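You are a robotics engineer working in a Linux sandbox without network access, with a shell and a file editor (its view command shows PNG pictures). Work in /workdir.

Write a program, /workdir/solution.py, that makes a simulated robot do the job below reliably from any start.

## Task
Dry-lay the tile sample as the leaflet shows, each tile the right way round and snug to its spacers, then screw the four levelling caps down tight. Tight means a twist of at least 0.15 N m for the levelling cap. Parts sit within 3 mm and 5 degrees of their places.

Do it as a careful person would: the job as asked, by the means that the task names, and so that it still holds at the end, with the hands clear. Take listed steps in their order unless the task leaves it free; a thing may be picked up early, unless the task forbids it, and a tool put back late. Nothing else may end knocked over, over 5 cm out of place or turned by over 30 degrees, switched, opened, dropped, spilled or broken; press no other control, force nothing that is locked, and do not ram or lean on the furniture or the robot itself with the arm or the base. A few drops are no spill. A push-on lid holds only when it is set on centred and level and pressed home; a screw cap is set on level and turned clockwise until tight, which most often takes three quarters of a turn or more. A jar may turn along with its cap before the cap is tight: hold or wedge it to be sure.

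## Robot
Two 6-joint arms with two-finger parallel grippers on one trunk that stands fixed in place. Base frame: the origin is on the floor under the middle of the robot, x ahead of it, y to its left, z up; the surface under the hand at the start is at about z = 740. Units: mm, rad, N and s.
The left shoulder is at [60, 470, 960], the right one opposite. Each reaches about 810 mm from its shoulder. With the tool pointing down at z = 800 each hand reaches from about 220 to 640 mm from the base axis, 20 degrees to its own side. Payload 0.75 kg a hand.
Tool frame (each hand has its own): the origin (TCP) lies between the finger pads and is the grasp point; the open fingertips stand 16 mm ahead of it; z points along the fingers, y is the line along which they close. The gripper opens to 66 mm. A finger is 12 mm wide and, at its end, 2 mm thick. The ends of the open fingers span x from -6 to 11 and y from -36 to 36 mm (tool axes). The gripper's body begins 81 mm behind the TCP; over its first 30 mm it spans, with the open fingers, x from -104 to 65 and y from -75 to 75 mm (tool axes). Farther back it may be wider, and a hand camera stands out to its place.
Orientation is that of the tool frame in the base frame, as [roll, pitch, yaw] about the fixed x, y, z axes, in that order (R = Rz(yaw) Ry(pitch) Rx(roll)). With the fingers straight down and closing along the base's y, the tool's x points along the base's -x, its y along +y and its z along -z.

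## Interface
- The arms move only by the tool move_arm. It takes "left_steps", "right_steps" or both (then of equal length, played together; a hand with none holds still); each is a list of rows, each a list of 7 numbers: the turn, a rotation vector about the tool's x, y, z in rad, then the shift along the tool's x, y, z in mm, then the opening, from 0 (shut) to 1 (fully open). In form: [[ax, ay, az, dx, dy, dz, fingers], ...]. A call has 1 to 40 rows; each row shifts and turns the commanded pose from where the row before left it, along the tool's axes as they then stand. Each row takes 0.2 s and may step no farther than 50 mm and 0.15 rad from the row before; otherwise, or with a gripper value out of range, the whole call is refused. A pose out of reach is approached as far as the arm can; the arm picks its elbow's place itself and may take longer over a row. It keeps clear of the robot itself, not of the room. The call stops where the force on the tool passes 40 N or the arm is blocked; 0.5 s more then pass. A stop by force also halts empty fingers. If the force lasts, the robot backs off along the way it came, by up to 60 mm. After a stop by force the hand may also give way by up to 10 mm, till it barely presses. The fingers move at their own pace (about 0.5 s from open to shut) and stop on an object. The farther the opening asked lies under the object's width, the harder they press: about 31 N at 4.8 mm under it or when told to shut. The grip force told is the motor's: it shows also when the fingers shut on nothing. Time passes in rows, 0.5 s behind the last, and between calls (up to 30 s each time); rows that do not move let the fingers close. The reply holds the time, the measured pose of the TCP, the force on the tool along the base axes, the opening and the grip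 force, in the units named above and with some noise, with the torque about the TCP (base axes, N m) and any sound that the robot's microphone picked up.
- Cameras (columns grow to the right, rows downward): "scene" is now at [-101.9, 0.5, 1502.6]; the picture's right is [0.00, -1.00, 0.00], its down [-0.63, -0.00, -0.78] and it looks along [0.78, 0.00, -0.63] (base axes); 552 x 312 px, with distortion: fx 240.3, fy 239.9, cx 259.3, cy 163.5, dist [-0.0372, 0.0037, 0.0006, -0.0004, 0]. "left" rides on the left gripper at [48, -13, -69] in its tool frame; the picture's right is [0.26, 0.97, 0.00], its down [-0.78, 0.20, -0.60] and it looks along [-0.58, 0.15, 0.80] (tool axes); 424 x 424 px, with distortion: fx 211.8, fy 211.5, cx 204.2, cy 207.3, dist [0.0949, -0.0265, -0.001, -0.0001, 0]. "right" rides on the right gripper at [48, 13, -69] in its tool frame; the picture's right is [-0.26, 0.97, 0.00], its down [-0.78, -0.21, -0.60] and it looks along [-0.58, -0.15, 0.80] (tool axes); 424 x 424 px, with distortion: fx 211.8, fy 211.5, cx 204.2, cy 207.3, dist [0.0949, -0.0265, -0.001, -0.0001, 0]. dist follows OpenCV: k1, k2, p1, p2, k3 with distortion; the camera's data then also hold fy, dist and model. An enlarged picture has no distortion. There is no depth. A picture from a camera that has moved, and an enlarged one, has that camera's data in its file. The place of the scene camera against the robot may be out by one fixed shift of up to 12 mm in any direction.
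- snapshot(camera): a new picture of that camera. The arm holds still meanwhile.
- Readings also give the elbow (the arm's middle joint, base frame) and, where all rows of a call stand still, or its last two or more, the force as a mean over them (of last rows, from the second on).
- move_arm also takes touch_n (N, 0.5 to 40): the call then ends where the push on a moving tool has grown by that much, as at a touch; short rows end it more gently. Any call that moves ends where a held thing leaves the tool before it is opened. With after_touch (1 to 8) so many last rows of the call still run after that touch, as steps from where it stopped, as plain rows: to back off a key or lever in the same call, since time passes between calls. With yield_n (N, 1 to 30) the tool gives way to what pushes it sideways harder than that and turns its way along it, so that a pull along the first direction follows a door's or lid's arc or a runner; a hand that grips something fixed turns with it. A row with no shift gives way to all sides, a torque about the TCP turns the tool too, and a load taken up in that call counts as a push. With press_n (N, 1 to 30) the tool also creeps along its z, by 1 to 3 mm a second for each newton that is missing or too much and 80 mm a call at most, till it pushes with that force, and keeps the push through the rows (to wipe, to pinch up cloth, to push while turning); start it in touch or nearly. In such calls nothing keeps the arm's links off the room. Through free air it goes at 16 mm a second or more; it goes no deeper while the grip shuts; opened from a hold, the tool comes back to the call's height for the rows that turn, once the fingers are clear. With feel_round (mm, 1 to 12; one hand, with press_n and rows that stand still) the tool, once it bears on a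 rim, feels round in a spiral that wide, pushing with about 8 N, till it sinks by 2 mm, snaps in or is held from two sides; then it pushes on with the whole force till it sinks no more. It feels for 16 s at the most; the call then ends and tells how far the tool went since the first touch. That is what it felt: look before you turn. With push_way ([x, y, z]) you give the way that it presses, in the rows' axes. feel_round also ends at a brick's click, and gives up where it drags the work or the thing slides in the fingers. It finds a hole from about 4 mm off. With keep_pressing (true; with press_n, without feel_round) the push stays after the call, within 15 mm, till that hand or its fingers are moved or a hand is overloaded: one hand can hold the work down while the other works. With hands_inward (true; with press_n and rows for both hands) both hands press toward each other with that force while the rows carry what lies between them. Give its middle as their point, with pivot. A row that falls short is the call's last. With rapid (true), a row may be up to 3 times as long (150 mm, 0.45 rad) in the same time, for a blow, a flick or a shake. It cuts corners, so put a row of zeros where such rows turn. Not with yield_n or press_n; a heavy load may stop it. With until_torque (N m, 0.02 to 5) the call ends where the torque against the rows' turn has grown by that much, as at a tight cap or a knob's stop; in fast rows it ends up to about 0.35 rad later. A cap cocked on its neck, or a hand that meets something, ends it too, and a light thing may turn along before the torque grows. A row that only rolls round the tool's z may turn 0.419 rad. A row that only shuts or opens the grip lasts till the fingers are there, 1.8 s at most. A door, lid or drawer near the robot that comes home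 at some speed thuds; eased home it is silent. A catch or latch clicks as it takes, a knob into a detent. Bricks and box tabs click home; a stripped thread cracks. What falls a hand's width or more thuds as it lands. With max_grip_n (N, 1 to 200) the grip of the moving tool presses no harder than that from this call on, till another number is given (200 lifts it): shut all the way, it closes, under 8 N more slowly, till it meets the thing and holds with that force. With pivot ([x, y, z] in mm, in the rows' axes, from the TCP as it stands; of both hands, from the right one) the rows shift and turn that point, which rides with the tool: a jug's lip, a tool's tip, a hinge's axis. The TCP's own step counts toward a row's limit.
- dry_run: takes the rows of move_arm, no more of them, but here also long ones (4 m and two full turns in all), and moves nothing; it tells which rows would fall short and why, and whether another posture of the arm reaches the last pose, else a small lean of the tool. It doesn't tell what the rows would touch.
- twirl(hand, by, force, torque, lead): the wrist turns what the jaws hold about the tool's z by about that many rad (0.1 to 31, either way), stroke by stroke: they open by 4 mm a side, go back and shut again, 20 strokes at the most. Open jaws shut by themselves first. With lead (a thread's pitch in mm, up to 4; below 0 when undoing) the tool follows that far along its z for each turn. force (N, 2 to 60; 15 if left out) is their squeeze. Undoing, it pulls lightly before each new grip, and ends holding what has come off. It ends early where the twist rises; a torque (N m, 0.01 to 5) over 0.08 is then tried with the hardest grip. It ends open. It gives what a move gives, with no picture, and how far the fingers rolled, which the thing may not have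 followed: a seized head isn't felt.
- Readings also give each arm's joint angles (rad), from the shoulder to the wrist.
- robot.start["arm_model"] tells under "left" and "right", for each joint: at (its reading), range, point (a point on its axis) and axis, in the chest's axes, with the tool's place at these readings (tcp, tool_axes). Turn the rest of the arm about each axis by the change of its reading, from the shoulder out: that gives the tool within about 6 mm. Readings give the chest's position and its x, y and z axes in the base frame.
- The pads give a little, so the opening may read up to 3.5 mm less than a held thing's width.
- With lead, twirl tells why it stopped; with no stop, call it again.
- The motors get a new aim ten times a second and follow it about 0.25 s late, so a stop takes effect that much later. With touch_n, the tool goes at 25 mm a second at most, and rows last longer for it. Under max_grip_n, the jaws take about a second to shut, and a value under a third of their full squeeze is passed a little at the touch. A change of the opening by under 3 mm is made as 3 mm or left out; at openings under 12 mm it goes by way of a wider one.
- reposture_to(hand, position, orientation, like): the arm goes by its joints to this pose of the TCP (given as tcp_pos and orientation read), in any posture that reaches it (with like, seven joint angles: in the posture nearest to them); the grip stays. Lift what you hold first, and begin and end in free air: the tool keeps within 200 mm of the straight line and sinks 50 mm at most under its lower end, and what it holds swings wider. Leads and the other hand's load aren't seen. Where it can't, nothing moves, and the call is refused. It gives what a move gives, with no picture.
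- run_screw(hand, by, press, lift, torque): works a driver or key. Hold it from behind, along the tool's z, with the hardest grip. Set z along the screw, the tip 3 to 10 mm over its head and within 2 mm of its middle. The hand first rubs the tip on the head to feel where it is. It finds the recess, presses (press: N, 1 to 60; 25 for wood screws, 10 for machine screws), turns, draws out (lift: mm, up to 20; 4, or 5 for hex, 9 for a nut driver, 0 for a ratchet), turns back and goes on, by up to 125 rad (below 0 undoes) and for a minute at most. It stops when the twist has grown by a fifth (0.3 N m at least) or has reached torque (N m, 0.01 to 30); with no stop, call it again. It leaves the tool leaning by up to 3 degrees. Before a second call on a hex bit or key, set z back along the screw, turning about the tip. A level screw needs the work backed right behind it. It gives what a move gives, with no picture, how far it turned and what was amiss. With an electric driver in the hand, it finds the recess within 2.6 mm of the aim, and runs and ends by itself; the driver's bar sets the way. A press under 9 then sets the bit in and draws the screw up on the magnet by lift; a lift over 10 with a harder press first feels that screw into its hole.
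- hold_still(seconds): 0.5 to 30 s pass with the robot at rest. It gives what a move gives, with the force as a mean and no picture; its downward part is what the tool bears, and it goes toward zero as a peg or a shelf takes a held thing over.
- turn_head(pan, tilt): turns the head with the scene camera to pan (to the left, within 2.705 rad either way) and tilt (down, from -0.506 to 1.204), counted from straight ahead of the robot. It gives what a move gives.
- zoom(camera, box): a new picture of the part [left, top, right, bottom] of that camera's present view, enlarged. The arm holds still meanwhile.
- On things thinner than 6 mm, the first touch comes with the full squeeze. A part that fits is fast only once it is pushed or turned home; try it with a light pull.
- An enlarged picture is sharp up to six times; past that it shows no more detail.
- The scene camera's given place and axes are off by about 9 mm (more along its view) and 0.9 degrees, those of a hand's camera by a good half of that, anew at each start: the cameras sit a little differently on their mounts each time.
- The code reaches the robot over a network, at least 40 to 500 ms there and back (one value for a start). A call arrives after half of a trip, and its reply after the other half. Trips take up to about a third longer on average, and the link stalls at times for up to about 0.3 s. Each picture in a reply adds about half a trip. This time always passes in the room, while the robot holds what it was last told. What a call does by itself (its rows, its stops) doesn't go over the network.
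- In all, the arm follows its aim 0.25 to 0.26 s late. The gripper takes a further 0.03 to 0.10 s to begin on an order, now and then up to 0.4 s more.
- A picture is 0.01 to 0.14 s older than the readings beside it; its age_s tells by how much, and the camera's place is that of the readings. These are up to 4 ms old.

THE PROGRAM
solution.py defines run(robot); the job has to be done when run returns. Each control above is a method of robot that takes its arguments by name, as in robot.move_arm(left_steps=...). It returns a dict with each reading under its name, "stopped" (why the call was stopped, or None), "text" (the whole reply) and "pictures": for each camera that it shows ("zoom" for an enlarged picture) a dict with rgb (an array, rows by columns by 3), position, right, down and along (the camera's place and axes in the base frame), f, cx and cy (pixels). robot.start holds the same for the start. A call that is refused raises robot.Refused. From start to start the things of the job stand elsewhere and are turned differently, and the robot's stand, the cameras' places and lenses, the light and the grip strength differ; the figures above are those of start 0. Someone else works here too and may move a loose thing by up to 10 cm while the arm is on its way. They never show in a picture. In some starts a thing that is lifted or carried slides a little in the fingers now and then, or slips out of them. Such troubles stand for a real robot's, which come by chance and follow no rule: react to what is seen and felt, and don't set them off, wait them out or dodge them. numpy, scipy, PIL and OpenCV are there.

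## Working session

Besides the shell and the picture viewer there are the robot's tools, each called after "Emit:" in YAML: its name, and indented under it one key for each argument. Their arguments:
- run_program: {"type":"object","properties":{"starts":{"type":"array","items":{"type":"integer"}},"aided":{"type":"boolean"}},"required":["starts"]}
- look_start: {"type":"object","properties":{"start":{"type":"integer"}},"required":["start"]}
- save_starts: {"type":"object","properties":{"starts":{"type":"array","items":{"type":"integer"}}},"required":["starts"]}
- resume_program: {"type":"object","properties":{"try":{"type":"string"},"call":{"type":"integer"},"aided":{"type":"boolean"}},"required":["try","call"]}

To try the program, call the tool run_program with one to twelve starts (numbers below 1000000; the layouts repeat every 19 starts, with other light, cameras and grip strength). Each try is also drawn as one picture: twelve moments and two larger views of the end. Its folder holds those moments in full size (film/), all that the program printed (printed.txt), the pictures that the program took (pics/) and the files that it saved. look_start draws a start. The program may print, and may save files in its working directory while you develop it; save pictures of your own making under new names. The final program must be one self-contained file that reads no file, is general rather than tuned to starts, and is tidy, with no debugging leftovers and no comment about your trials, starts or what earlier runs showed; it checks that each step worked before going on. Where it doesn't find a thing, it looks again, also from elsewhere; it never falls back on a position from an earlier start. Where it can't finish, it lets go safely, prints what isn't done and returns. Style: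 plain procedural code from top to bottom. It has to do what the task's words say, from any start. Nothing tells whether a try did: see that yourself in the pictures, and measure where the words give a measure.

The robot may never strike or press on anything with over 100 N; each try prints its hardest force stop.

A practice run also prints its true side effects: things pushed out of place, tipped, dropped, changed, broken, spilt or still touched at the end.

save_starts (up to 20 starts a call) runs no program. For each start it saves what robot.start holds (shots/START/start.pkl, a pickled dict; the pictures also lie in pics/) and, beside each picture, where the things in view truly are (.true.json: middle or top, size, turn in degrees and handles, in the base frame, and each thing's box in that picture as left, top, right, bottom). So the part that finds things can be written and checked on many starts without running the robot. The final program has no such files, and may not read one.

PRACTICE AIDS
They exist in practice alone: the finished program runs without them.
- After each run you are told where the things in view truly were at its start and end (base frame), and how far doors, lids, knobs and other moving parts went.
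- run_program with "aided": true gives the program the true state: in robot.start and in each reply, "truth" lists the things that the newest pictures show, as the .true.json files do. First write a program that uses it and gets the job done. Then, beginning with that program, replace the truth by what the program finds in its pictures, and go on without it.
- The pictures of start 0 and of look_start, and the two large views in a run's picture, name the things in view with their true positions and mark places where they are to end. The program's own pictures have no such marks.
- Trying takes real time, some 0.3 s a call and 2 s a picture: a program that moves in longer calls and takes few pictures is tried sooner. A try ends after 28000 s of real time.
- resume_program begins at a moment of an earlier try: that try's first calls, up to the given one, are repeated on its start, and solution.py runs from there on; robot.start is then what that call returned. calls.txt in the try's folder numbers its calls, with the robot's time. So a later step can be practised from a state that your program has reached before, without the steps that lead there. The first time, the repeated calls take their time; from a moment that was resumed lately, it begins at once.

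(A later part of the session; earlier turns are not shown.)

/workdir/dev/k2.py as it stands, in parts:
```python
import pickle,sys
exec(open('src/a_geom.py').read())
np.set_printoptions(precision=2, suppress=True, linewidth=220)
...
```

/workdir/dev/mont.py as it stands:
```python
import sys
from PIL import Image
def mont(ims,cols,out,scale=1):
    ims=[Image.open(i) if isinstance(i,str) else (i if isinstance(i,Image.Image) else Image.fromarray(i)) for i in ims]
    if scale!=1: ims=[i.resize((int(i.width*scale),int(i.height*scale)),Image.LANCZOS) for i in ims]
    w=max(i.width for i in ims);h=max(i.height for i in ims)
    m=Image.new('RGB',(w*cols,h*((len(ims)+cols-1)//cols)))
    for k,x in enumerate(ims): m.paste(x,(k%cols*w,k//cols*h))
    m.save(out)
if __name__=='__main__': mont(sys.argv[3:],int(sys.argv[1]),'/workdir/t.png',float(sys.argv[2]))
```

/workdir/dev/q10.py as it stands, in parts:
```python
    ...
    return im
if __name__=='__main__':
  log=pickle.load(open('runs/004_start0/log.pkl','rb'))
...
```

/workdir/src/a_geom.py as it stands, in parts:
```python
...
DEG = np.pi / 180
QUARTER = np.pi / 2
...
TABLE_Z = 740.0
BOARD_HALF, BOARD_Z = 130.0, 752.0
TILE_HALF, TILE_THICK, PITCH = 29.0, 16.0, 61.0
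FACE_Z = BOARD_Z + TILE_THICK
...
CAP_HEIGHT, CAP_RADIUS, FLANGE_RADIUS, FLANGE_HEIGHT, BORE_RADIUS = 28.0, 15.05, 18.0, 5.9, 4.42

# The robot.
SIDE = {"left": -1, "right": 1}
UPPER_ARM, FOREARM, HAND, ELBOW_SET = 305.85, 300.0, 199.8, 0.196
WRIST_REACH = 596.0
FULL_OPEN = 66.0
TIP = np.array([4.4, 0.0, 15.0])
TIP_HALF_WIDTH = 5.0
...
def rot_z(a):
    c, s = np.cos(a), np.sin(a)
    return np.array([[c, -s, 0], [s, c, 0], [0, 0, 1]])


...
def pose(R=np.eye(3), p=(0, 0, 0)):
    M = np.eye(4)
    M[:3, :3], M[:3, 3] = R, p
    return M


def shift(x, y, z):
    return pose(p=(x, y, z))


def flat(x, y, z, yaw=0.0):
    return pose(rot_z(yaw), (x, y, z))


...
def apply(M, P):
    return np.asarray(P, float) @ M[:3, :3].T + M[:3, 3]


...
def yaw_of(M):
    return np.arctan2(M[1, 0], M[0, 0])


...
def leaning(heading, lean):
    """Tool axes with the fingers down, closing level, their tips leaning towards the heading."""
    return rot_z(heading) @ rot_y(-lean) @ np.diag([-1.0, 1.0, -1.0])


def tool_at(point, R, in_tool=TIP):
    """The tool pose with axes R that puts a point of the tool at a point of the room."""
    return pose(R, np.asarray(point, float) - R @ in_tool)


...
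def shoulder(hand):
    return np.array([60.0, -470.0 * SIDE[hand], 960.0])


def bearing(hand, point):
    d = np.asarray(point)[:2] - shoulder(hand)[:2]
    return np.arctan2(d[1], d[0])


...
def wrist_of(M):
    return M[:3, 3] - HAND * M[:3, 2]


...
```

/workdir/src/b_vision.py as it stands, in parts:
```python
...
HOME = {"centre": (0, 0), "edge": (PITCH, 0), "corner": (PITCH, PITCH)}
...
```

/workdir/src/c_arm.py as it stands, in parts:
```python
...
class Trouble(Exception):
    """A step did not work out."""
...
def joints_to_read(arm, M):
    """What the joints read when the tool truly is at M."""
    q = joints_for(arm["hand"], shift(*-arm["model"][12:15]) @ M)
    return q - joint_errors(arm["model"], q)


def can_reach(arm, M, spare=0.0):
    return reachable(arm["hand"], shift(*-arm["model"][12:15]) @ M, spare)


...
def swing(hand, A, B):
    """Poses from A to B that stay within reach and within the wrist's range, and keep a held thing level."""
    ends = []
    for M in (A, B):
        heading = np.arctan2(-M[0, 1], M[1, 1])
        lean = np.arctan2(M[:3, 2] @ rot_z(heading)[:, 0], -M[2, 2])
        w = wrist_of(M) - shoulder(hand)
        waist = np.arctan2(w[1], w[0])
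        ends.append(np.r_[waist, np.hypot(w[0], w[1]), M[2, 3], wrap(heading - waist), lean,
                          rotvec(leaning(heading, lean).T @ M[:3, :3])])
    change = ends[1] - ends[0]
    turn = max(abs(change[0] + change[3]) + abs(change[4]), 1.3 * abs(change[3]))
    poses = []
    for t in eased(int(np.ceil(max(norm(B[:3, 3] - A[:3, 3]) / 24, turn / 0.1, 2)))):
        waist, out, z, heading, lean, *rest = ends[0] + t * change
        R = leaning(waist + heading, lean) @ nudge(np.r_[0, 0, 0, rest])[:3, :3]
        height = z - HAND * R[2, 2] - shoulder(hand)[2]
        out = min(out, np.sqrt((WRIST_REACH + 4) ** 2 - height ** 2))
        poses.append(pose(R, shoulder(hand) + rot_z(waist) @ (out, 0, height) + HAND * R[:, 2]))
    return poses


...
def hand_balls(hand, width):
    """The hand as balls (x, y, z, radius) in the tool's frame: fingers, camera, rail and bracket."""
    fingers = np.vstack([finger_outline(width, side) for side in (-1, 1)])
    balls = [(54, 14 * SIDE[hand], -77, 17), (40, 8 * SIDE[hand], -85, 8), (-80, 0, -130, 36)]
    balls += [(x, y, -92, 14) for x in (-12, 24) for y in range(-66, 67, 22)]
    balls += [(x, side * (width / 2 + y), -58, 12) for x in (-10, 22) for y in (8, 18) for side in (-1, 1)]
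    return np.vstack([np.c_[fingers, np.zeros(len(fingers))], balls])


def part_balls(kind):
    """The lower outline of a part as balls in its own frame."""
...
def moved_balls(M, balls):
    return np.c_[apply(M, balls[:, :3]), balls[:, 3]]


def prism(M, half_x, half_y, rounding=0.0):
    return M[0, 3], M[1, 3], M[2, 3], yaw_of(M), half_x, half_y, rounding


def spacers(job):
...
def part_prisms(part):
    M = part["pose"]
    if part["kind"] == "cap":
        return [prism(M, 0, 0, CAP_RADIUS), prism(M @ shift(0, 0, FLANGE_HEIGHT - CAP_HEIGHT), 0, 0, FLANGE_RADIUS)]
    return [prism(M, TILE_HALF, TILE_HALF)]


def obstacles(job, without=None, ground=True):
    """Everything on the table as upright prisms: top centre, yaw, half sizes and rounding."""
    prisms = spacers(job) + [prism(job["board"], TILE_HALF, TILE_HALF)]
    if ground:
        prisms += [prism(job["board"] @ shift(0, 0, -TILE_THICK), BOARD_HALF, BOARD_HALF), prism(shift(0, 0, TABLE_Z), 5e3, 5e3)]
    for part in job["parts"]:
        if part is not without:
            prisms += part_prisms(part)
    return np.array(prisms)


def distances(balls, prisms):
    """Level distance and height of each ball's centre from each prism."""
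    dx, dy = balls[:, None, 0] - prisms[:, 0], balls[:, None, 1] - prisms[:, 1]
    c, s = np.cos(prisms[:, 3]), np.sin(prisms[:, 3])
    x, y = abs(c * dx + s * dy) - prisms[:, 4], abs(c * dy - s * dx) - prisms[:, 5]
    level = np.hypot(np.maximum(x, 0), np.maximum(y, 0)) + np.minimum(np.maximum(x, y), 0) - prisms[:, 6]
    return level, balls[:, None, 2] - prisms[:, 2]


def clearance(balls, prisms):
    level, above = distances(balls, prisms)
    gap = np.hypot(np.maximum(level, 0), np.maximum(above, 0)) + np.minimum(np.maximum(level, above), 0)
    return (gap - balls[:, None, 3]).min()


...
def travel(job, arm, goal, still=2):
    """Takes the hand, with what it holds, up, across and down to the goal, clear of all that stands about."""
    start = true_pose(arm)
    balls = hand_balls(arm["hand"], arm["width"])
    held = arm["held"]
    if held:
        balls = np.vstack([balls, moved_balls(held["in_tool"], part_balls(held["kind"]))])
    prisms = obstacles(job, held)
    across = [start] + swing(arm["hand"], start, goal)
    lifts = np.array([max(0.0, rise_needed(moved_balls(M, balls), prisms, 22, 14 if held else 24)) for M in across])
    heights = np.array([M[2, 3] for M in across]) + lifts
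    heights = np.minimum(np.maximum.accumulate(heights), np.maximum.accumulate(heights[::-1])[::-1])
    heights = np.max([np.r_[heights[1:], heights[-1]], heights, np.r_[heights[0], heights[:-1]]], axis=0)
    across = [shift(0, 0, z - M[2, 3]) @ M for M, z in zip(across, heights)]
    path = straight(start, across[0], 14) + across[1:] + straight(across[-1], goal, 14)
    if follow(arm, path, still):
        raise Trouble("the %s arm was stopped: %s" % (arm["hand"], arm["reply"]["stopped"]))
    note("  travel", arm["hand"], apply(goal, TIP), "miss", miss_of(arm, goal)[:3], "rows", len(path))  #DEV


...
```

View /workdir/t.png

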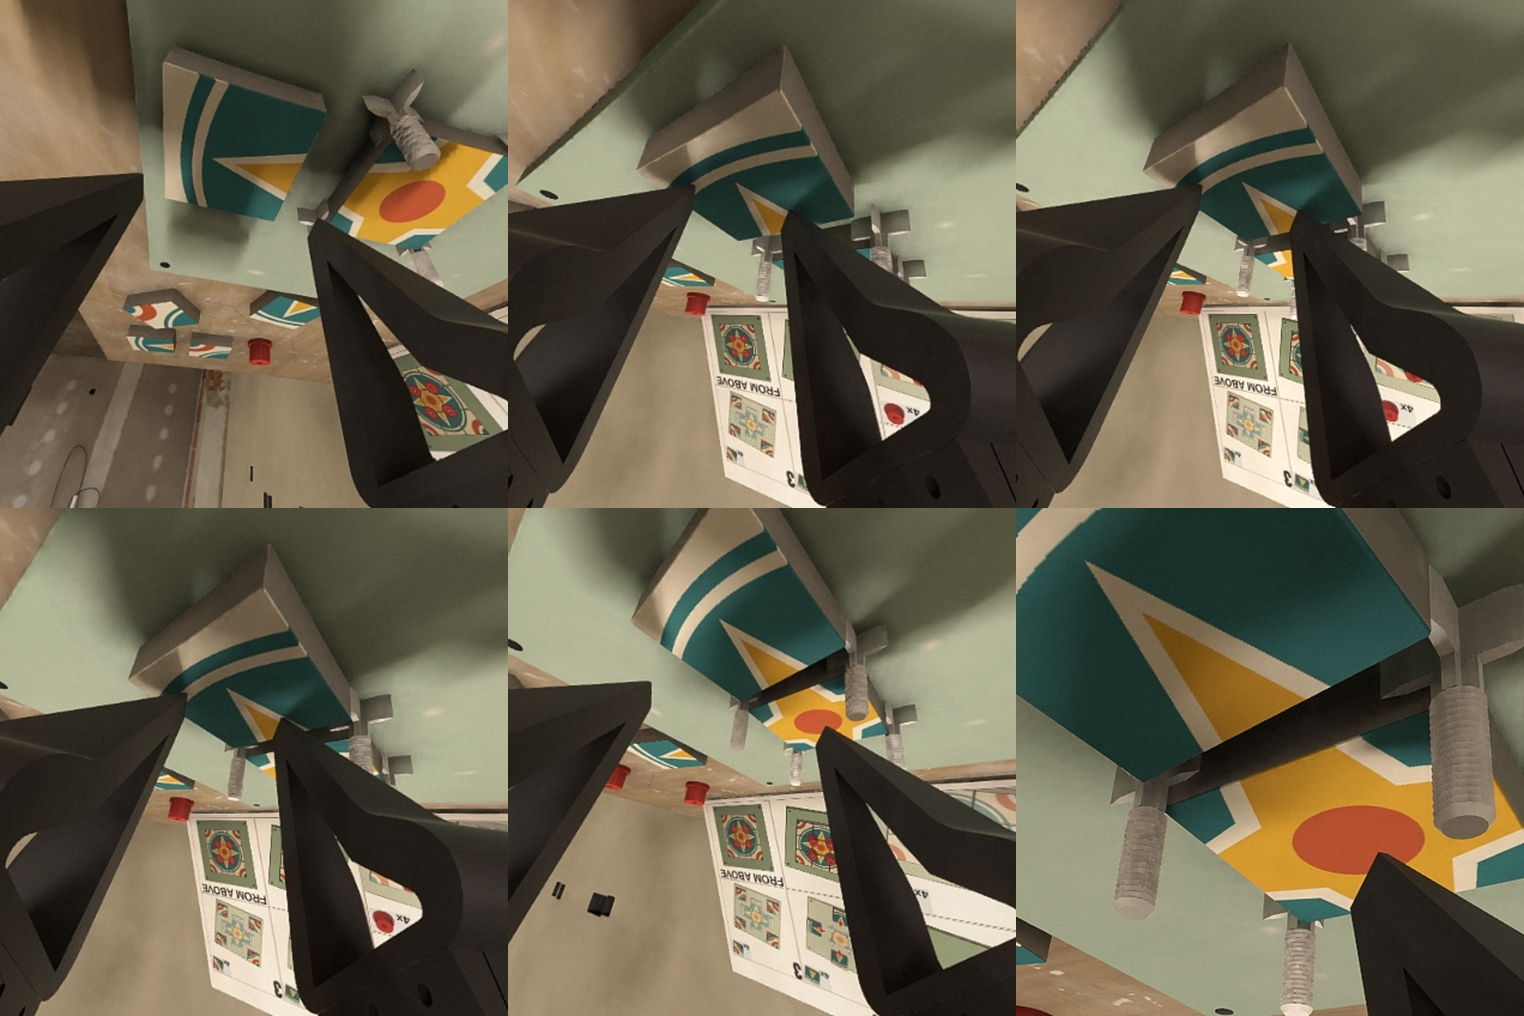

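```bash
cd /workdir && python3 dev/mont.py 3 1.0 shots/0/pics/000_scene.png shots/1/pics/000_scene.png shots/6/pics/000_scene.png shots/7/pics/000_scene.png shots/12/pics/000_scene.png shots/15/pics/000_scene.png; python3 - <<'E'
import json,glob
for s in range(19):
    T={}
    for f in glob.glob(f'shots/{s}/pics/*.true.json'):
        for t in json.load(open(f))['things']: T[tuple(t['centre'])]=t
    print(s,len(T),set(t['name'] for t in T.values()))
E
ls *.pkl dev/*.py | head -40; sed -n 1,40p dev/q12.py
```

```text
0 12 {'corner tile', 'levelling cap', 'edge tile'}
1 12 {'corner tile', 'levelling cap', 'edge tile'}
2 12 {'corner tile', 'levelling cap', 'edge tile'}
3 12 {'corner tile', 'levelling cap', 'edge tile'}
4 12 {'corner tile', 'levelling cap', 'edge tile'}
5 12 {'corner tile', 'levelling cap', 'edge tile'}
6 12 {'corner tile', 'levelling cap', 'edge tile'}
7 12 {'corner tile', 'levelling cap', 'edge tile'}
8 12 {'corner tile', 'levelling cap', 'edge tile'}
9 12 {'corner tile', 'levelling cap', 'edge tile'}
10 12 {'corner tile', 'levelling cap', 'edge tile'}
11 12 {'corner tile', 'levelling cap', 'edge tile'}
12 12 {'corner tile', 'levelling cap', 'edge tile'}
13 12 {'corner tile', 'levelling cap', 'edge tile'}
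14 12 {'corner tile', 'levelling cap', 'edge tile'}
15 12 {'corner tile', 'levelling cap', 'edge tile'}
16 12 {'corner tile', 'levelling cap', 'edge tile'}
17 12 {'corner tile', 'levelling cap', 'edge tile'}
18 12 {'corner tile', 'levelling cap', 'edge tile'}
dev/common.py
dev/devhead.py
dev/e2.py
dev/e3.py
dev/e4.py
dev/e5.py
dev/ex.py
dev/k1.py
dev/k2.py
dev/kin.py
dev/m1.py
dev/m2.py
dev/m3.py
dev/m4.py
dev/m5.py
dev/m6.py
dev/m7.py
dev/m8.py
dev/m9.py
dev/mont.py
dev/q10.py
dev/q11.py
dev/q12.py
dev/q2.py
dev/q3.py
dev/q4.py
dev/q5.py
dev/q6.py
dev/q7.py
dev/q8.py
dev/q9.py
dev/vis.py
kd.pkl
from dev.q10 import *
log=pickle.load(open('runs/004_start0/log.pkl','rb'))
A={'left':[],'right':[]}
for i,l in enumerate(log):
    if l[0]=='pic' and l[1]!='scene':
        h=l[1];r=log[i-1][5];tool=pose(Rotation.from_euler('xyz',r[h+'_orientation']).as_matrix(),r[h+'_tcp_pos'])
        A[h].append(inv(tool)@given_camera(l[3]))
st=pickle.load(open('shots/0/start.pkl','rb'))
for h in A:
    M0=inv(pose(Rotation.from_euler('xyz',st[h+'_orientation']).as_matrix(),st[h+'_tcp_pos']))@given_camera(st['pictures'][h])
    d=np.array([difference(M0,a) for a in A[h]])*[1,1,1,57,57,57];print(M0[:3,3],d.mean(0),d.std(0))
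for s in range(19):
    st=pickle.load(open(f'shots/{s}/start.pkl','rb'));print(s,[(inv(pose(Rotation.from_euler('xyz',st[h+'_orientation']).as_matrix(),st[h+'_tcp_pos']))@given_camera(st['pictures'][h]))[:3,3] for h in A]) if s<5 else 0
```

View /workdir/t.png

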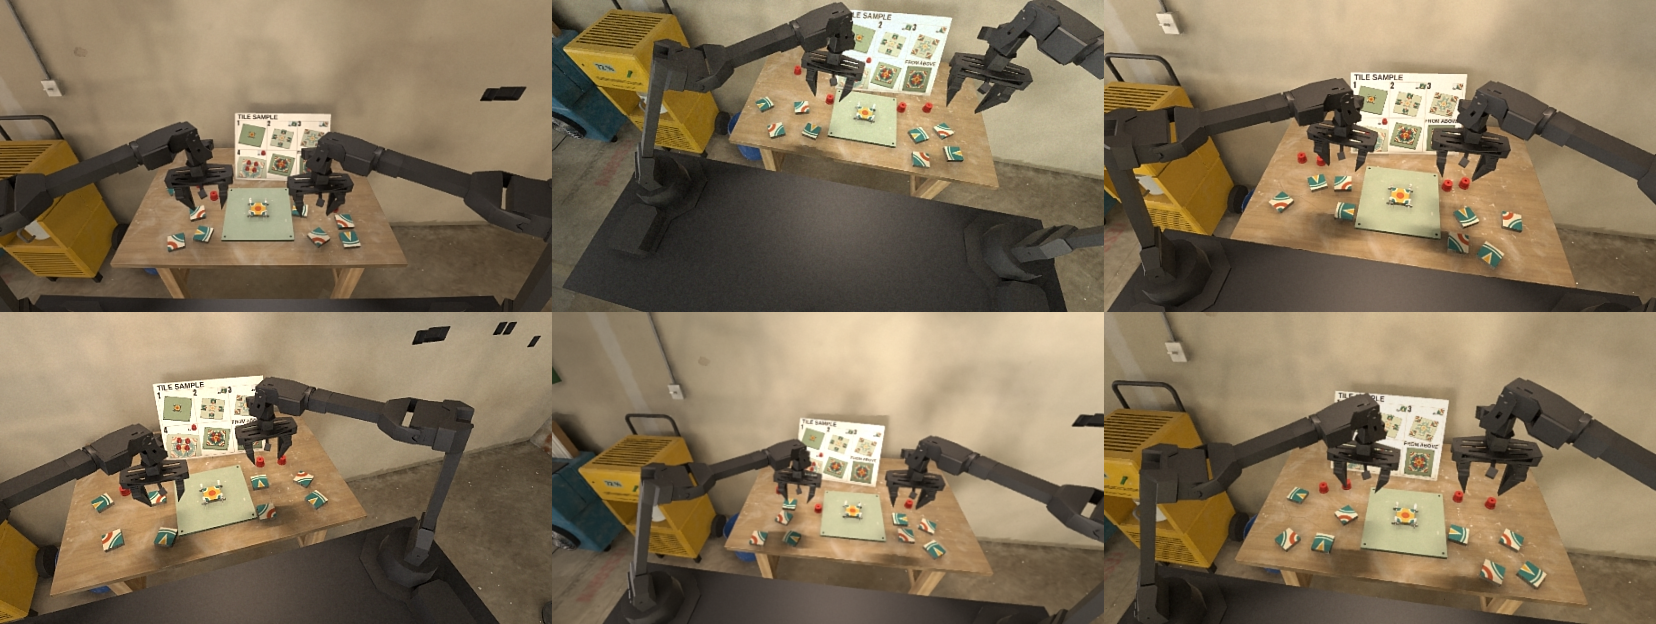

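```bash
cd /workdir && python3 - <<'E'
import re
s=open('src/c_arm.py').read()
s=s.replace('''    balls = [(54, 14 * SIDE[hand], -77, 17), (40, 8 * SIDE[hand], -85, 8), (-80, 0, -130, 36)]''',
'''    balls = [(54, 14 * SIDE[hand], -77, 17), (40, 8 * SIDE[hand], -85, 8), (-80, 0, -130, 36), (0, 0, -170, 50)]''')
s=s.replace('''fingers, camera, rail and bracket."""''','''fingers, camera, bracket, wrist and rail."""''')
old=s[s.index('def obstacles('):s.index('def distances(')]
new='''def obstacles(job, without=None, above=0.0):
    """All that stands higher than a level, as upright prisms: top centre, yaw, half sizes and rounding."""
    board = job["board"]
    prisms = spacers(job) + [prism(board, TILE_HALF, TILE_HALF), prism(board @ shift(0, 0, -TILE_THICK), BOARD_HALF, BOARD_HALF),
                             prism(board @ shift(*LEAFLET_TOP), *LEAFLET_HALF)]
    for part in job["parts"]:
        if part is not without:
            prisms += part_prisms(part)
    return np.array([p for p in prisms if p[2] > above + 2])


'''
s=s.replace(old,new)
s=s.replace('''    prisms = obstacles(job, held)
''','''    prisms = np.vstack([obstacles(job, held), prism(shift(0, 0, TABLE_Z + CAP_HEIGHT - 6), 5e3, 5e3)])
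''')
open('src/c_arm.py','w').write(s)
s=open('src/a_geom.py').read()
s=s.replace('''
# The robot.''','''LEAFLET_TOP, LEAFLET_HALF = (240.0, 0.0, 270.0), (60.0, 205.0)

# The robot.''')
open('src/a_geom.py','w').write(s)
E
cat > src/e_plan.py <<'E'


# ---------------------------------------------------------------- planning

GRIP = np.array([4.4, 0.0, 9.0])
LOW_TIP, HIGH_TIP = TIP + (TIP_HALF_WIDTH, 0, 0), TIP - (TIP_HALF_WIDTH, 0, 0)
LEANS = (6, 15, 23, 30, 35, 40)
OPEN_TO_TAKE = {"edge": FULL_OPEN, "corner": FULL_OPEN, "cap": 54.0}
OPEN_TO_LEAVE = {"edge": 63.0, "corner": 63.0, "cap": 46.0}


def height_of(kind):
    return CAP_HEIGHT if kind == "cap" else TILE_THICK


def place_of(job, kind, k):
    """Where the k-th part of a kind belongs."""
    at = (PITCH / 2, PITCH / 2, CAP_HEIGHT) if kind == "cap" else (*HOME[kind], 0)
    return job["board"] @ flat(0, 0, 0, k * QUARTER) @ shift(*at)


def grip_of(kind, turn, lean, along=0.0):
    """A part's pose in the tool's frame when it is held by its sides."""
    G = tool_at(along * rot_z(turn)[:, 0], leaning(turn, lean), GRIP)
    G[2, 3] += (9.5 if kind == "cap" else 3.5) - height_of(kind) - apply(G, [LOW_TIP, HIGH_TIP])[:, 2].min()
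    return inv(G)


def grips_for(kind):
    """All grips on a part, each with its cost."""
    turns, alongs = ([0], [0]) if kind == "cap" else (range(4), (0, -15, 15))
    return [(8 * (lean / 40) ** 4 + abs(along) / 6, grip_of(kind, k * QUARTER, lean * DEG, along))
            for k in turns for lean in LEANS for along in alongs]


def strain(arm, G):
    """How awkward a tool pose is for an arm; infinite where it is out of reach."""
    if not can_reach(arm, G):
        return np.inf
    q = joints_to_read(arm, G) / DEG
    stretch = norm(wrist_of(G) - shoulder(arm["hand"]))
    return max(0, stretch - 570) / 5 + (q[3] / 50) ** 2 + max(0, abs(q[4] - 62) - 30) / 5 + (q[5] / 90) ** 2


def hand_cost(arm, G, opening, prisms):
    """The strain of a tool pose, and more where the hand has little room."""
    cost = strain(arm, G)
    if cost < np.inf:
        room = clearance(moved_balls(G, hand_balls(arm["hand"], opening)), prisms)
        cost += np.inf if room < 2 else 3 * max(0, 6 - room)
    return cost


def around(job, part, M):
    """What stands in the way of a part at pose M."""
    return obstacles(job, part, M[2, 3] - height_of(part["kind"]))


def way_to_hold(job, arm, part, M, grip, opening):
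    """The cost of holding a part at M with a grip, and the part's pose; a cap may be held from any side."""
    poses = [M] if part["kind"] != "cap" else [
        flat(*M[:3, 3], bearing(arm["hand"], M[:3, 3]) + turn * DEG) for turn in range(-90, 91, 15)]
    prisms = around(job, part, M)
    return min(((hand_cost(arm, P @ inv(grip), opening, prisms), P) for P in poses), key=lambda way: way[0])


def landings(job, kind, k):
    """Free poses on the board from which a tile can be slid to its place, cheapest first."""
    place = place_of(job, kind, k)
    prisms = obstacles(job, above=BOARD_Z)
    outs = (4.5, 8, 11, 15, 20, 26, 33, 40)
    found = []
    for x, y in itertools.product(outs, outs if kind == "corner" else range(-36, 37, 6)):
        for yaw in (0, -8, 8, -16, 16):
            M = place @ flat(x, y, 0, yaw * DEG)
            if clearance(moved_balls(M, part_balls(kind)), prisms) > 2.9:
                found.append((np.hypot(x, y) + 1.5 * abs(yaw), M))
    return sorted(found, key=lambda landing: landing[0])


def tile_endings(job, kind, k):
    """The good ways to set a tile down by its place: cost, arm, grip and pose."""
    prisms = obstacles(job, above=BOARD_Z)
    spots = landings(job, kind, k)
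    endings = []
    for arm in job["arms"].values():
        for grip_cost, grip in grips_for(kind):
            best, to_tool = (np.inf, None), inv(grip)
            for cost, M in spots:
                if cost > best[0]:
                    break
                best = min(best, (cost + hand_cost(arm, M @ to_tool, OPEN_TO_LEAVE[kind], prisms), M), key=lambda way: way[0])
            if best[0] < np.inf:
                endings.append((grip_cost + best[0], arm, grip, best[1]))
    return sorted(endings, key=lambda ending: ending[0])


def stroke_for(job, arm, cap, top, grip):
    """The widest range of headings, from high to low, through which a hand can turn a cap; with its cost."""
    prisms = obstacles(job, cap)
    prisms = prisms[np.hypot(prisms[:, 0] - top[0], prisms[:, 1] - top[1]) > CAP_RADIUS]
    headings = bearing(arm["hand"], top) + np.arange(60, -61, -5) * DEG
    costs = [hand_cost(arm, flat(*top, heading) @ inv(grip), OPEN_TO_LEAVE["cap"], prisms) for heading in headings]
    return min(((np.mean(costs[i:j + 1]) + 1200 / (5 * (j - i)), headings[i], headings[j])
                for i in range(len(headings)) for j in range(i + 4, min(i + 19, len(headings)))), key=lambda stroke: stroke[0])


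def cap_endings(job, k):
    """The good ways to put a cap on a post: cost, arm, grip and pose."""
    top = place_of(job, "cap", k)[:3, 3]
    endings = []
    for arm in job["arms"].values():
        for grip_cost, grip in grips_for("cap"):
            cost, first, last = stroke_for(job, arm, None, top, grip)
            if cost < np.inf:
                endings.append((grip_cost + cost, arm, grip, flat(*top, (first + last) / 2)))
    return sorted(endings, key=lambda ending: ending[0])


def free_spots(job, part):
    """Places on the table with room for a part, nearest to it first."""
    board = job["board"]
    prisms = obstacles(job, part, TABLE_Z)
    spots = [apply(board, (x, y, TABLE_Z + height_of(part["kind"]) - FACE_Z))
             for x in range(-170, 101, 30) for y in range(-360, 361, 30)]
    need = FLANGE_RADIUS + 12 if part["kind"] == "cap" else TILE_HALF + 8
    spots = [spot for spot in spots if distances(np.r_[spot, 0][None], prisms)[0].min() > need]
    return sorted(spots, key=lambda spot: norm(spot - part["pose"][:3, 3]))


def takings(job, part):
    """The ways to take a part where it lies, cheapest first: cost, arm, grip and pose."""
    ways = []
    for arm in job["arms"].values():
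        for grip_cost, grip in grips_for(part["kind"]):
            cost, M = way_to_hold(job, arm, part, part["pose"], grip, OPEN_TO_TAKE[part["kind"]])
            if cost < np.inf:
                ways.append((grip_cost + cost, arm, grip, M))
    return sorted(ways, key=lambda way: way[0])


def plan_relay(job, part, endings):
    """The cheapest move that lays a part on the table so that one of the endings can take it from there."""
    kind, best = part["kind"], (np.inf,)
    firsts = takings(job, part)
    good = 0
    for spot in free_spots(job, part) if firsts else []:
        before = best[0]
        prisms = around(job, part, shift(*spot))
        for yaw in [0] if kind == "cap" else np.arange(0, 360, 15) * DEG + yaw_of(job["board"]):
            M = flat(*spot, yaw)
            if clearance(moved_balls(M, part_balls(kind)), prisms) < 8:
                continue
            then = min(cost + 1.5 * way_to_hold(job, arm, part, M, grip, OPEN_TO_TAKE[kind] + 4)[0] for cost, arm, grip, _ in endings)
            for cost, arm, grip, start in firsts:
                if then + cost >= best[0]:
                    break
                more, goal = way_to_hold(job, arm, part, M, grip, OPEN_TO_TAKE[kind])
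                if then + cost + more < best[0]:
                    best = (then + cost + more, part, arm, grip, start, goal)
        good += before < np.inf
        if good > 8:
            break
    return best


def plan_move(job, kind, k):
    """The next move that brings a loose part to place k: part, arm, grip, its pose now and after; and whether it arrives."""
    loose = [part for part in job["parts"] if part["kind"] == kind and part["place"] is None]
    endings = cap_endings(job, k) if kind == "cap" else tile_endings(job, kind, k)
    if not loose or not endings:
        raise Trouble("no loose %s was found" % kind if endings else "its place is out of reach")
    best = (np.inf,)
    for part in loose:
        for cost, arm, grip, goal in endings:
            more, start = way_to_hold(job, arm, part, part["pose"], grip, OPEN_TO_TAKE[kind])
            if cost + more < best[0]:
                best = (cost + more, part, arm, grip, start, goal)
    arrives = True
    if best[0] > endings[0][0] + RELAY_COST + 10:
        endings = [ending for ending in endings if ending[0] < endings[0][0] + 15][:8]
        hands = {ending[1]["hand"] for ending in endings}
        for part in sorted(loose, key=lambda part: min(norm(part["pose"][:3, 3] - shoulder(hand)) for hand in hands)):
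            relay = plan_relay(job, part, endings)
            if relay[0] + RELAY_COST < best[0]:
                best, arrives = (relay[0] + RELAY_COST, *relay[1:]), False
            if best[0] < endings[0][0] + RELAY_COST + 20:
                break
    if best[0] == np.inf:
        raise Trouble("no %s lies where a hand can take it" % kind)
    note("plan", kind, k, "cost %.1f of %.1f" % (best[0], endings[0][0]), best[2]["hand"], "arrives" if arrives else "relay", best[4][:2, 3])  #DEV
    return (*best[1:], arrives)


def plan_press(job, tile, poses):
    """How to press two fingertips on a tile so as to slide it through the poses: arm, opening and grip."""
    prisms = obstacles(job, tile, FACE_Z)
    M, best = poses[0], (np.inf,)
    for arm in job["arms"].values():
        for lean, turn, opening, along in itertools.product(LEANS[1:], (0, -12, 12, -24, 24), (50, 43, 36, 28), (0, -8, -16)):
            heading = bearing(arm["hand"], M[:3, 3]) + turn * DEG
            grip = inv(tool_at(M[:3, 3] + along * rot_z(heading)[:, 0], leaning(heading, lean * DEG), LOW_TIP)) @ M
            tips = apply(inv(grip), [LOW_TIP + (0, side * (opening / 2 + 1), 0) for side in (-1, 1)])
            cost = 8 * (lean / 40) ** 4 + abs(turn) / 6 + (50 - opening) / 2 - along / 1.5
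            if cost < best[0] and abs(tips[:, :2]).max() < TILE_HALF - 4.5:
                cost += max(hand_cost(arm, P @ inv(grip), opening, prisms) for P in poses)
                if cost < best[0]:
                    best = (cost, arm, opening, grip)
                    info = (lean, turn, opening, along)  #DEV
    if best[0] == np.inf:
        raise Trouble("no hand can reach the tile to slide it")
    note("press plan", best[1]["hand"], info, "cost %.1f" % best[0])  #DEV
    return best[1:]
E
sed -i 's/^LEANS = (6, 15, 23, 30, 35, 40)/LEANS = (6, 15, 23, 30, 35, 40)\nRELAY_COST = 20.0/' src/e_plan.py
cat > dev/p1.py <<'E'
import sys,json,glob,time
exec("".join(open(f).read() for f in sorted(glob.glob('src/[a-e]_*.py'))))
np.set_printoptions(precision=0, suppress=True, linewidth=220)
V=len(sys.argv)<4
def note(*a):
    if V: print("    ",*a)
B={0:(540,21),1:(540,-79),7:(492,-29),6:(442,-29)}
for g,l in ((0,[2,3,4,9,13,14,16,17,18]),(1,[5,12]),(7,[8,10,11,15])):
    for s in l: B[s]=B[g]
def mk(s,off=(0,0)):
    T={}
    for f in glob.glob(f'shots/{s}/pics/*.true.json'):
        for t in json.load(open(f))['things']: T[tuple(t['centre'])]=t
    parts=[]
    for t in T.values():
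        kind=t['name'].split()[0].replace('levelling','cap')
        parts.append(dict(kind=kind,place=None,pose=flat(*t['centre'][:2],t['foot_top_z'][1],(t['yaw']+90*(kind=='edge'))*DEG)))
    return dict(board=flat(*B[s],FACE_Z),parts=parts,arms={h:dict(hand=h,model=np.zeros(18)) for h in SIDE})
def desc(arm,grip,M):
    G=M@inv(grip); h=np.arctan2(-G[0,1],G[1,1]); return "lean %.0f head %.0f wrist %.0f"%(np.arccos(-G[2,2])/DEG,h/DEG,norm(wrist_of(G)-shoulder(arm['hand'])))
if __name__=="__main__":
  for s in range(int(sys.argv[1]),int(sys.argv[2])):
    job=mk(s); t0=time.time(); print("START",s,B[s]); out=[]
    for kind in ("edge","corner","cap"):
        for k in sorted(range(4),key=lambda k:-round(place_of(job,kind,k)[0,3]/20)):
            try:
                for i in range(4):
                    part,arm,grip,start,goal,arrives=plan_move(job,kind,k)
                    note("   from",desc(arm,grip,start),"to",desc(arm,grip,goal),goal[:2,3])
                    part['pose']=goal
                    if arrives: break
                P=place_of(job,kind,k); rel=inv(P)@goal
                if kind!='cap':
                    a,o,g=plan_press(job,part,[goal,P])
                    out.append("%s%d:%s%s(%.0f,%.0f,%.0f)%s%d"%(kind[0],k,arm['hand'][0],'*'*i,rel[0,3],rel[1,3],yaw_of(rel)/DEG,a['hand'][0],o))
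                else:
                    c,a,b=stroke_for(job,arm,part,P[:3,3],grip)
                    out.append("K%d:%s%s %.0f"%(k,arm['hand'][0],'*'*i,(a-b)/DEG))
                part['pose']=P;part['place']=k
            except Trouble as e: out.append("%s%d FAIL %s"%(kind,k,e))
    print("  "," ".join(out),"t=%.0f"%(time.time()-t0),flush=True)
E
time python3 dev/p1.py 0 2
```

```text
START 0 (540, 21)
     plan edge 0 cost 78.8 of 77.2 left arrives [672. 394.]
        from lean 35 head 37 wrist 532 to lean 35 head -16 wrist 576 [621.  57.]
     press plan left (40, -24, 50, 0) cost 14.6
     plan edge 1 cost 19.0 of 16.7 left arrives [435. 218.]
        from lean 23 head 78 wrist 486 to lean 23 head -90 wrist 564 [540.  97.]
     press plan left (23, -12, 50, 0) cost 2.9
     plan edge 3 cost 20.5 of 19.3 right arrives [ 546. -146.]
        from lean 30 head 76 wrist 515 to lean 30 head 90 wrist 574 [540. -55.]
     press plan right (23, 0, 43, 0) cost 4.4
     plan edge 2 cost 25.6 of 16.0 right arrives [ 408. -304.]
        from lean 23 head 94 wrist 368 to lean 23 head 90 wrist 589 [464.  21.]
     press plan left (15, 12, 50, 0) cost 3.4
     plan corner 0 cost 35.9 of 33.0 left arrives [401. 310.]
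        from lean 23 head 108 wrist 445 to lean 23 head -0 wrist 580 [606. 108.]
     press plan left (30, -12, 50, 0) cost 4.6
     plan corner 3 cost 69.1 of 40.4 right arrives [ 488. -306.]
        from lean 40 head -87 wrist 524 to lean 40 head 82 wrist 581 [606. -80.]
     press plan right (35, 0, 50, 0) cost 6.0
     plan corner 1 cost 16.2 of 15.9 left arrives [533. 260.]
        from lean 6 head 17 wrist 504 to lean 6 head -90 wrist 545 [464.  86.]
     press plan left (15, 0, 50, 0) cost 0.2
     plan corner 2 cost 16.8 of 16.2 right arrives [ 421. -198.]
        from lean 6 head 34 wrist 435 to lean 6 head 90 wrist 574 [464. -44.]
     press plan right (15, 0, 50, 0) cost 0.2
     plan cap 0 cost 18.6 of 18.6 left arrives [700. 286.]
        from lean 30 head -16 wrist 566 to lean 30 head -39 wrist 560 [570.  52.]
     plan cap 3 cost 27.6 of 26.7 right arrives [ 657. -233.]
        from lean 35 head -8 wrist 546 to lean 35 head 42 wrist 571 [570. -10.]
     plan cap 1 cost 14.5 of 14.2 left arrives [625. 209.]
        from lean 23 head -25 wrist 545 to lean 23 head -43 wrist 537 [510.  52.]
     plan cap 2 cost 16.4 of 15.8 right arrives [ 558. -285.]
        from lean 23 head -10 wrist 466 to lean 23 head 46 wrist 566 [510.  -9.]
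   e0:l(20,36,-16)l50 e1:l(15,0,0)l50 e3:r(15,0,0)r43 e2:r(15,0,0)l50 c0:l(4,26,0)l50 c3:r(40,4,-8)r50 c1:l(4,15,0)l50 c2:r(15,4,0)r50 K0:l 80 K3:r 60 K1:l 90 K2:r 90 t=8
START 1 (540, -79)
     plan edge 0 cost 41.5 of 39.2 right arrives [ 485. -297.]
        from lean 30 head -58 wrist 454 to lean 30 head -0 wrist 570 [ 616. -109.]
     press plan right (30, 0, 43, 0) cost 8.7
     plan edge 1 cost 34.5 of 29.5 left arrives [418. 113.]
        from lean 35 head -13 wrist 402 to lean 35 head -90 wrist 580 [528.  -3.]
     press plan right (30, 0, 50, 0) cost 2.5
     plan edge 3 cost 16.7 of 15.5 right arrives [ 423. -423.]
        from lean 6 head -80 wrist 366 to lean 6 head 90 wrist 565 [ 540. -155.]
     press plan right (15, 0, 43, 0) cost 3.7
     plan edge 2 cost 36.8 of 15.3 left arrives [518. 334.]
        from lean 30 head 46 wrist 437 to lean 30 head -90 wrist 581 [453. -73.]
     press plan right (15, 0, 43, 0) cost 3.7
     plan corner 3 cost 23.8 of 20.7 right arrives [ 529. -396.]
        from lean 23 head -143 wrist 531 to lean 23 head -0 wrist 577 [ 606. -155.]
     press plan right (23, 0, 43, 0) cost 4.4
     plan corner 1 cost 18.6 of 17.6 left arrives [531. 179.]
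        from lean 23 head 18 wrist 507 to lean 23 head -90 wrist 573 [464. -13.]
     press plan left (23, 0, 50, 0) cost 0.9
     plan corner 2 cost 16.6 of 15.9 right arrives [ 372. -300.]
        from lean 6 head 91 wrist 348 to lean 6 head -0 wrist 507 [ 474. -155.]
     press plan right (15, 0, 50, 0) cost 0.2
     plan cap 0 cost 19.6 of 18.8 right arrives [ 641. -340.]
        from lean 30 head 43 wrist 511 to lean 30 head 40 wrist 561 [570. -48.]
     plan cap 3 cost 15.9 of 14.5 right arrives [ 618. -231.]
        from lean 23 head 83 wrist 572 to lean 23 head 35 wrist 548 [ 570. -110.]
     plan cap 1 cost 33.3 of 14.4 left arrives [601.  71.]
        from lean 40 head -66 wrist 564 to lean 40 head -49 wrist 556 [510. -48.]
   e0:r(15,-30,0)r43 e1:l(15,12,0)r50 e3:r(15,0,0)r43 e2:l(26,-6,0)r43 corner0 FAIL its place is out of reach c3:r(15,4,0)r43 c1:l(4,15,0)l50 c2:r(4,15,0)r50 K0:r 80 K3:r 90 K1:l 70 cap2 FAIL no cap lies where a hand can take it t=9
real	0m17.532s
user	0m17.036s
sys	0m0.165s
```

```bash
cd /workdir && python3 - <<'E'
import sys; sys.argv=['x','0','0']
exec(open('dev/p1.py').read())
job=mk(1)
for p in job['parts']:
    print(p['kind'],p['pose'][:3,3],[ (round(c),a['hand'],desc(a,g,M)) for c,a,g,M in takings(job,p)[:2]])
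E
```

```text
edge [418. 113. 756.] [(0, 'left', 'lean 6 head -13 wrist 491'), (0, 'left', 'lean 15 head -13 wrist 464')]
corner [394. 248. 756.] [(0, 'left', 'lean 6 head -60 wrist 385'), (1, 'left', 'lean 6 head 30 wrist 394')]
edge [ 423. -423.  756.] [(1, 'right', 'lean 6 head 10 wrist 349'), (1, 'right', 'lean 6 head -80 wrist 366')]
corner [ 372. -300.  756.] [(1, 'right', 'lean 6 head 91 wrist 348'), (1, 'right', 'lean 6 head 1 wrist 340')]
edge [518. 334. 756.] [(0, 'left', 'lean 6 head -44 wrist 462'), (0, 'left', 'lean 15 head -44 wrist 434')]
corner [531. 179. 756.] [(0, 'left', 'lean 6 head -72 wrist 540'), (0, 'left', 'lean 6 head 18 wrist 543')]
edge [ 485. -297.  756.] [(0, 'right', 'lean 6 head 32 wrist 442'), (1, 'right', 'lean 6 head -58 wrist 456')]
corner [ 529. -396.  756.] [(0, 'right', 'lean 6 head 37 wrist 459'), (0, 'right', 'lean 15 head 37 wrist 432')]
cap [756. 247. 768.] []
cap [601.  71. 768.] [(14, 'left', 'lean 35 head -66 wrist 575'), (15, 'left', 'lean 40 head -66 wrist 564')]
cap [ 618. -231.  768.] [(2, 'right', 'lean 23 head 83 wrist 572'), (3, 'right', 'lean 15 head 68 wrist 573')]
cap [ 641. -340.  768.] [(0, 'right', 'lean 15 head 13 wrist 546'), (1, 'right', 'lean 23 head 13 wrist 518')]
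```

```bash
cd /workdir && python3 - <<'E'
s=open('src/e_plan.py').read()
s=s.replace('''    turns, alongs = ([0], [0]) if kind == "cap" else (range(4), (0, -15, 15))
    return [(8 * (lean / 40) ** 4 + abs(along) / 6, grip_of(kind, k * QUARTER, lean * DEG, along))
            for k in turns for lean in LEANS for along in alongs]''','''    choices = ([0], LEANS + (45, 50), [0]) if kind == "cap" else (range(4), LEANS, (0, -16, 16))
    return [(8 * (lean / 40) ** 4 + abs(along) / 6, grip_of(kind, k * QUARTER, lean * DEG, along))
            for k, lean, along in itertools.product(*choices)]''')
s=s.replace('''    outs = (4.5, 8, 11, 15, 20, 26, 33, 40)
    found = []
    for x, y in itertools.product(outs, outs if kind == "corner" else range(-36, 37, 6)):''','''    outs = (4.5, 8, 11, 15, 20, 26, 33, 40, 46)
    found = []
    for x, y in itertools.product(outs, outs if kind == "corner" else range(-96, 97, 6)):''')
s=s.replace('np.hypot(x, y) + 1.5 * abs(yaw)','0.6 * np.hypot(x, y) + 1.5 * abs(yaw)')
s=s.replace('max(0, stretch - 570) / 5','max(0, stretch - 570) / 5 + max(0, stretch - 592)')
open('src/e_plan.py','w').write(s)
E
sed -i 's/^WRIST_REACH = 596.0/WRIST_REACH = 599.0/' src/a_geom.py; sed -i 's/(WRIST_REACH + 4)/(WRIST_REACH + 2)/' src/c_arm.py
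(python3 dev/p1.py 0 10 q > /tmp/a.txt &  python3 dev/p1.py 10 19 q > /tmp/b.txt; wait); cat /tmp/a.txt /tmp/b.txt
```

```text
START 0 (540, 21)
   e0:l(4,90,0)l50 e1:l(15,0,0)l50 e3:r(15,-6,0)r43 e2:r(26,6,0)l50 c0:l(8,26,0)l50 c3:r(40,4,-8)r50 c1:l(4,15,0)l50 c2:r(15,4,0)r50 K0:l 80 K3:r 60 K1:l 90 K2:r 90 t=14
START 1 (540, -79)
   e0:r(15,-30,0)r43 e1:l(15,6,0)r50 e3:r(15,0,0)r43 e2:l(26,-6,0)r43 corner0 FAIL its place is out of reach c3:r(15,8,0)r43 c1:l(4,15,0)l50 c2:r(4,15,0)r50 K0:r 80 K3:r 90 K1:l 70 cap2 FAIL no cap lies where a hand can take it t=13
START 2 (540, 21)
   e0:l(4,90,0)l50 e1:l(15,0,0)l50 e3:r(15,-6,0)r43 e2:r(15,6,0)l50 c0:l(8,26,0)l50 c3:r(26,11,0)r50 c1:l(15,4,0)l50 c2:r(4,15,0)r50 K0:l 80 K3:r 60 K1:l 90 K2:r 90 t=13
START 3 (540, 21)
   e0:l(4,90,0)l50 e1:l(15,0,0)l50 e3:r(15,-6,0)r43 e2:r(15,6,0)l50 c0:l(8,26,0)l50 c3:r(26,11,0)r50 c1:l(4,15,0)l50 c2:r(4,15,0)r50 K0:l 80 K3:r 60 K1:l 90 K2:r 35 t=13
START 4 (540, 21)
   e0:l(4,90,0)l50 e1:l(15,6,0)l50 e3:r(15,-6,0)r43 e2:r(15,6,0)l50 c0:l(8,26,0)l50 c3:r(26,11,0)r50 c1:l(4,15,0)l50 c2:r(4,15,0)r50 K0:l 80 K3:r 60 K1:l 90 K2:r 90 t=14
START 5 (540, -79)
   e0:r(15,-30,0)r43 e1:l(15,6,0)r50 e3:r(15,0,0)r43 e2:l(26,-6,0)r43 corner0 FAIL its place is out of reach c3:r(15,8,0)r43 c1:l(4,15,0)l50 c2:r(15,4,0)r50 K0:r 80 K3:r 90 K1:l 60 K2:r* 90 t=14
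START 6 (442, -29)
   e0:r(15,-6,0)r50 e1:l(15,0,0)l50 e3:r(15,0,0)r43 e2:l(15,-0,0)r50 c0:l(15,4,0)l50 c3:r(15,4,0)r50 c1:l(4,15,0)l50 c2:r(15,4,0)r50 K0:l 90 K3:r 90 K1:l 90 K2:r 90 t=16
START 7 (492, -29)
   e0:r(15,-30,0)r43 e1:l(15,0,0)l43 e3:r(15,0,0)r50 e2:l(15,-6,0)l50 c0:l(11,15,0)l43 c3:r(15,8,0)r50 c1:l(4,15,0)l50 c2:r(15,4,0)r50 K0:l 90 K3:r 90 K1:r 90 K2:l 50 t=15
START 8 (492, -29)
   e0:r(15,-30,0)r43 e1:l(15,0,0)l43 e3:r(15,0,0)r50 e2:l(15,-6,0)l50 c0:l(8,26,0)l43 c3:r(15,8,0)r50 c1:l(4,15,0)l50 c2:r(15,4,0)r50 K0:l 90 K3:r 90 K1:l 90 K2:r 45 t=14
START 9 (540, 21)
   e0:l(4,90,0)l50 e1:l(15,0,0)l50 e3:r(15,-6,0)r43 e2:r(26,6,0)l50 c0:l(8,26,0)l50 c3:r(33,8,0)r50 c1:l(15,4,0)l50 c2:r(4,15,0)r50 K0:l 80 K3:r 60 K1:l 90 K2:r 90 t=13
START 10 (492, -29)
   e0:r(15,-30,0)r43 e1:l(15,0,0)l43 e3:r(15,0,0)r50 e2:l(15,0,0)l50 c0:l(8,26,0)l43 c3:r(15,8,0)r50 c1:l(15,4,0)l50 c2:r(15,4,0)r50 K0:r 80 K3:r 90 K1:l 90 K2:l 80 t=15
START 11 (492, -29)
   e0:r(15,-30,0)r43 e1:l(15,0,0)l43 e3:r(15,0,0)r50 e2:l(15,0,0)l50 c0:l(8,26,0)l43 c3:r(15,8,0)r50 c1:l(15,4,0)l50 c2:r(4,15,0)r50 K0:l 90 K3:r 90 K1:r 90 K2:l 80 t=15
START 12 (540, -79)
   e0:r(15,-30,0)r43 e1:l(15,6,0)r50 e3:r(15,6,0)r43 e2:l(26,-6,0)r43 corner0 FAIL its place is out of reach c3:r(15,8,0)r43 c1:l(4,15,0)l50 c2:r(15,4,0)r50 K0:r 80 K3:r 45 K1:l 60 K2:r* 90 t=14
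START 13 (540, 21)
   e0:l(4,90,0)l50 e1:l(15,6,0)l50 e3:r(15,-6,0)r43 e2:r(15,6,0)l50 c0:l(8,26,0)l50 c3:r(33,4,0)r50 c1:l(15,4,0)l50 c2:r(4,15,0)r50 K0:l 80 K3:r 60 K1:l 90 cap2 FAIL no cap lies where a hand can take it t=14
START 14 (540, 21)
   e0:l(4,90,0)l50 e1:l(15,6,0)l50 e3:r(15,-6,0)r43 e2:r(26,6,0)l50 c0:l(8,26,0)l50 c3:r(33,4,0)r50 c1:l(4,15,0)l50 c2:r(15,4,0)r50 K0:l 80 K3:r 60 K1:r 70 K2:l* 90 t=14
START 15 (492, -29)
   e0:r(15,-30,0)r43 e1:l(15,0,0)l43 e3:r(15,0,0)r50 e2:l(15,0,0)l50 c0:l(11,15,0)l43 c3:r(15,8,0)r50 c1:l(4,15,0)l50 c2:r(15,4,0)r50 K0:l 90 K3:r 90 K1:l 90 K2:r 90 t=14
START 16 (540, 21)
   e0:l(4,90,0)l50 e1:l(15,6,0)l50 e3:r(15,-6,0)r43 e2:r(15,6,0)l50 c0:l(8,26,0)l50 c3:r(26,11,0)r50 c1:l(4,15,0)l50 c2:r(4,15,0)r50 K0:l 80 K3:r 60 K1:l 90 cap2 FAIL no cap lies where a hand can take it t=13
START 17 (540, 21)
   e0:l(4,90,0)l50 e1:l(15,6,0)l50 e3:r(15,-6,0)r43 e2:r*(15,6,0)l50 c0:l(8,26,0)l50 c3:r(40,4,-8)r50 c1:l(4,15,0)l50 c2:r(15,4,0)r50 K0:l 80 K3:r 60 K1:l 90 K2:r 90 t=16
START 18 (540, 21)
   e0:l(4,84,0)l50 e1:l(15,6,0)l50 e3:r(26,-6,0)r43 e2:r(26,6,0)l50 c0:l(8,26,0)l50 c3:r(26,11,0)r50 c1:l(4,15,0)l50 c2:r(15,4,0)r50 K0:l 80 K3:r 60 K1:l 90 K2:r 40 t=13
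```

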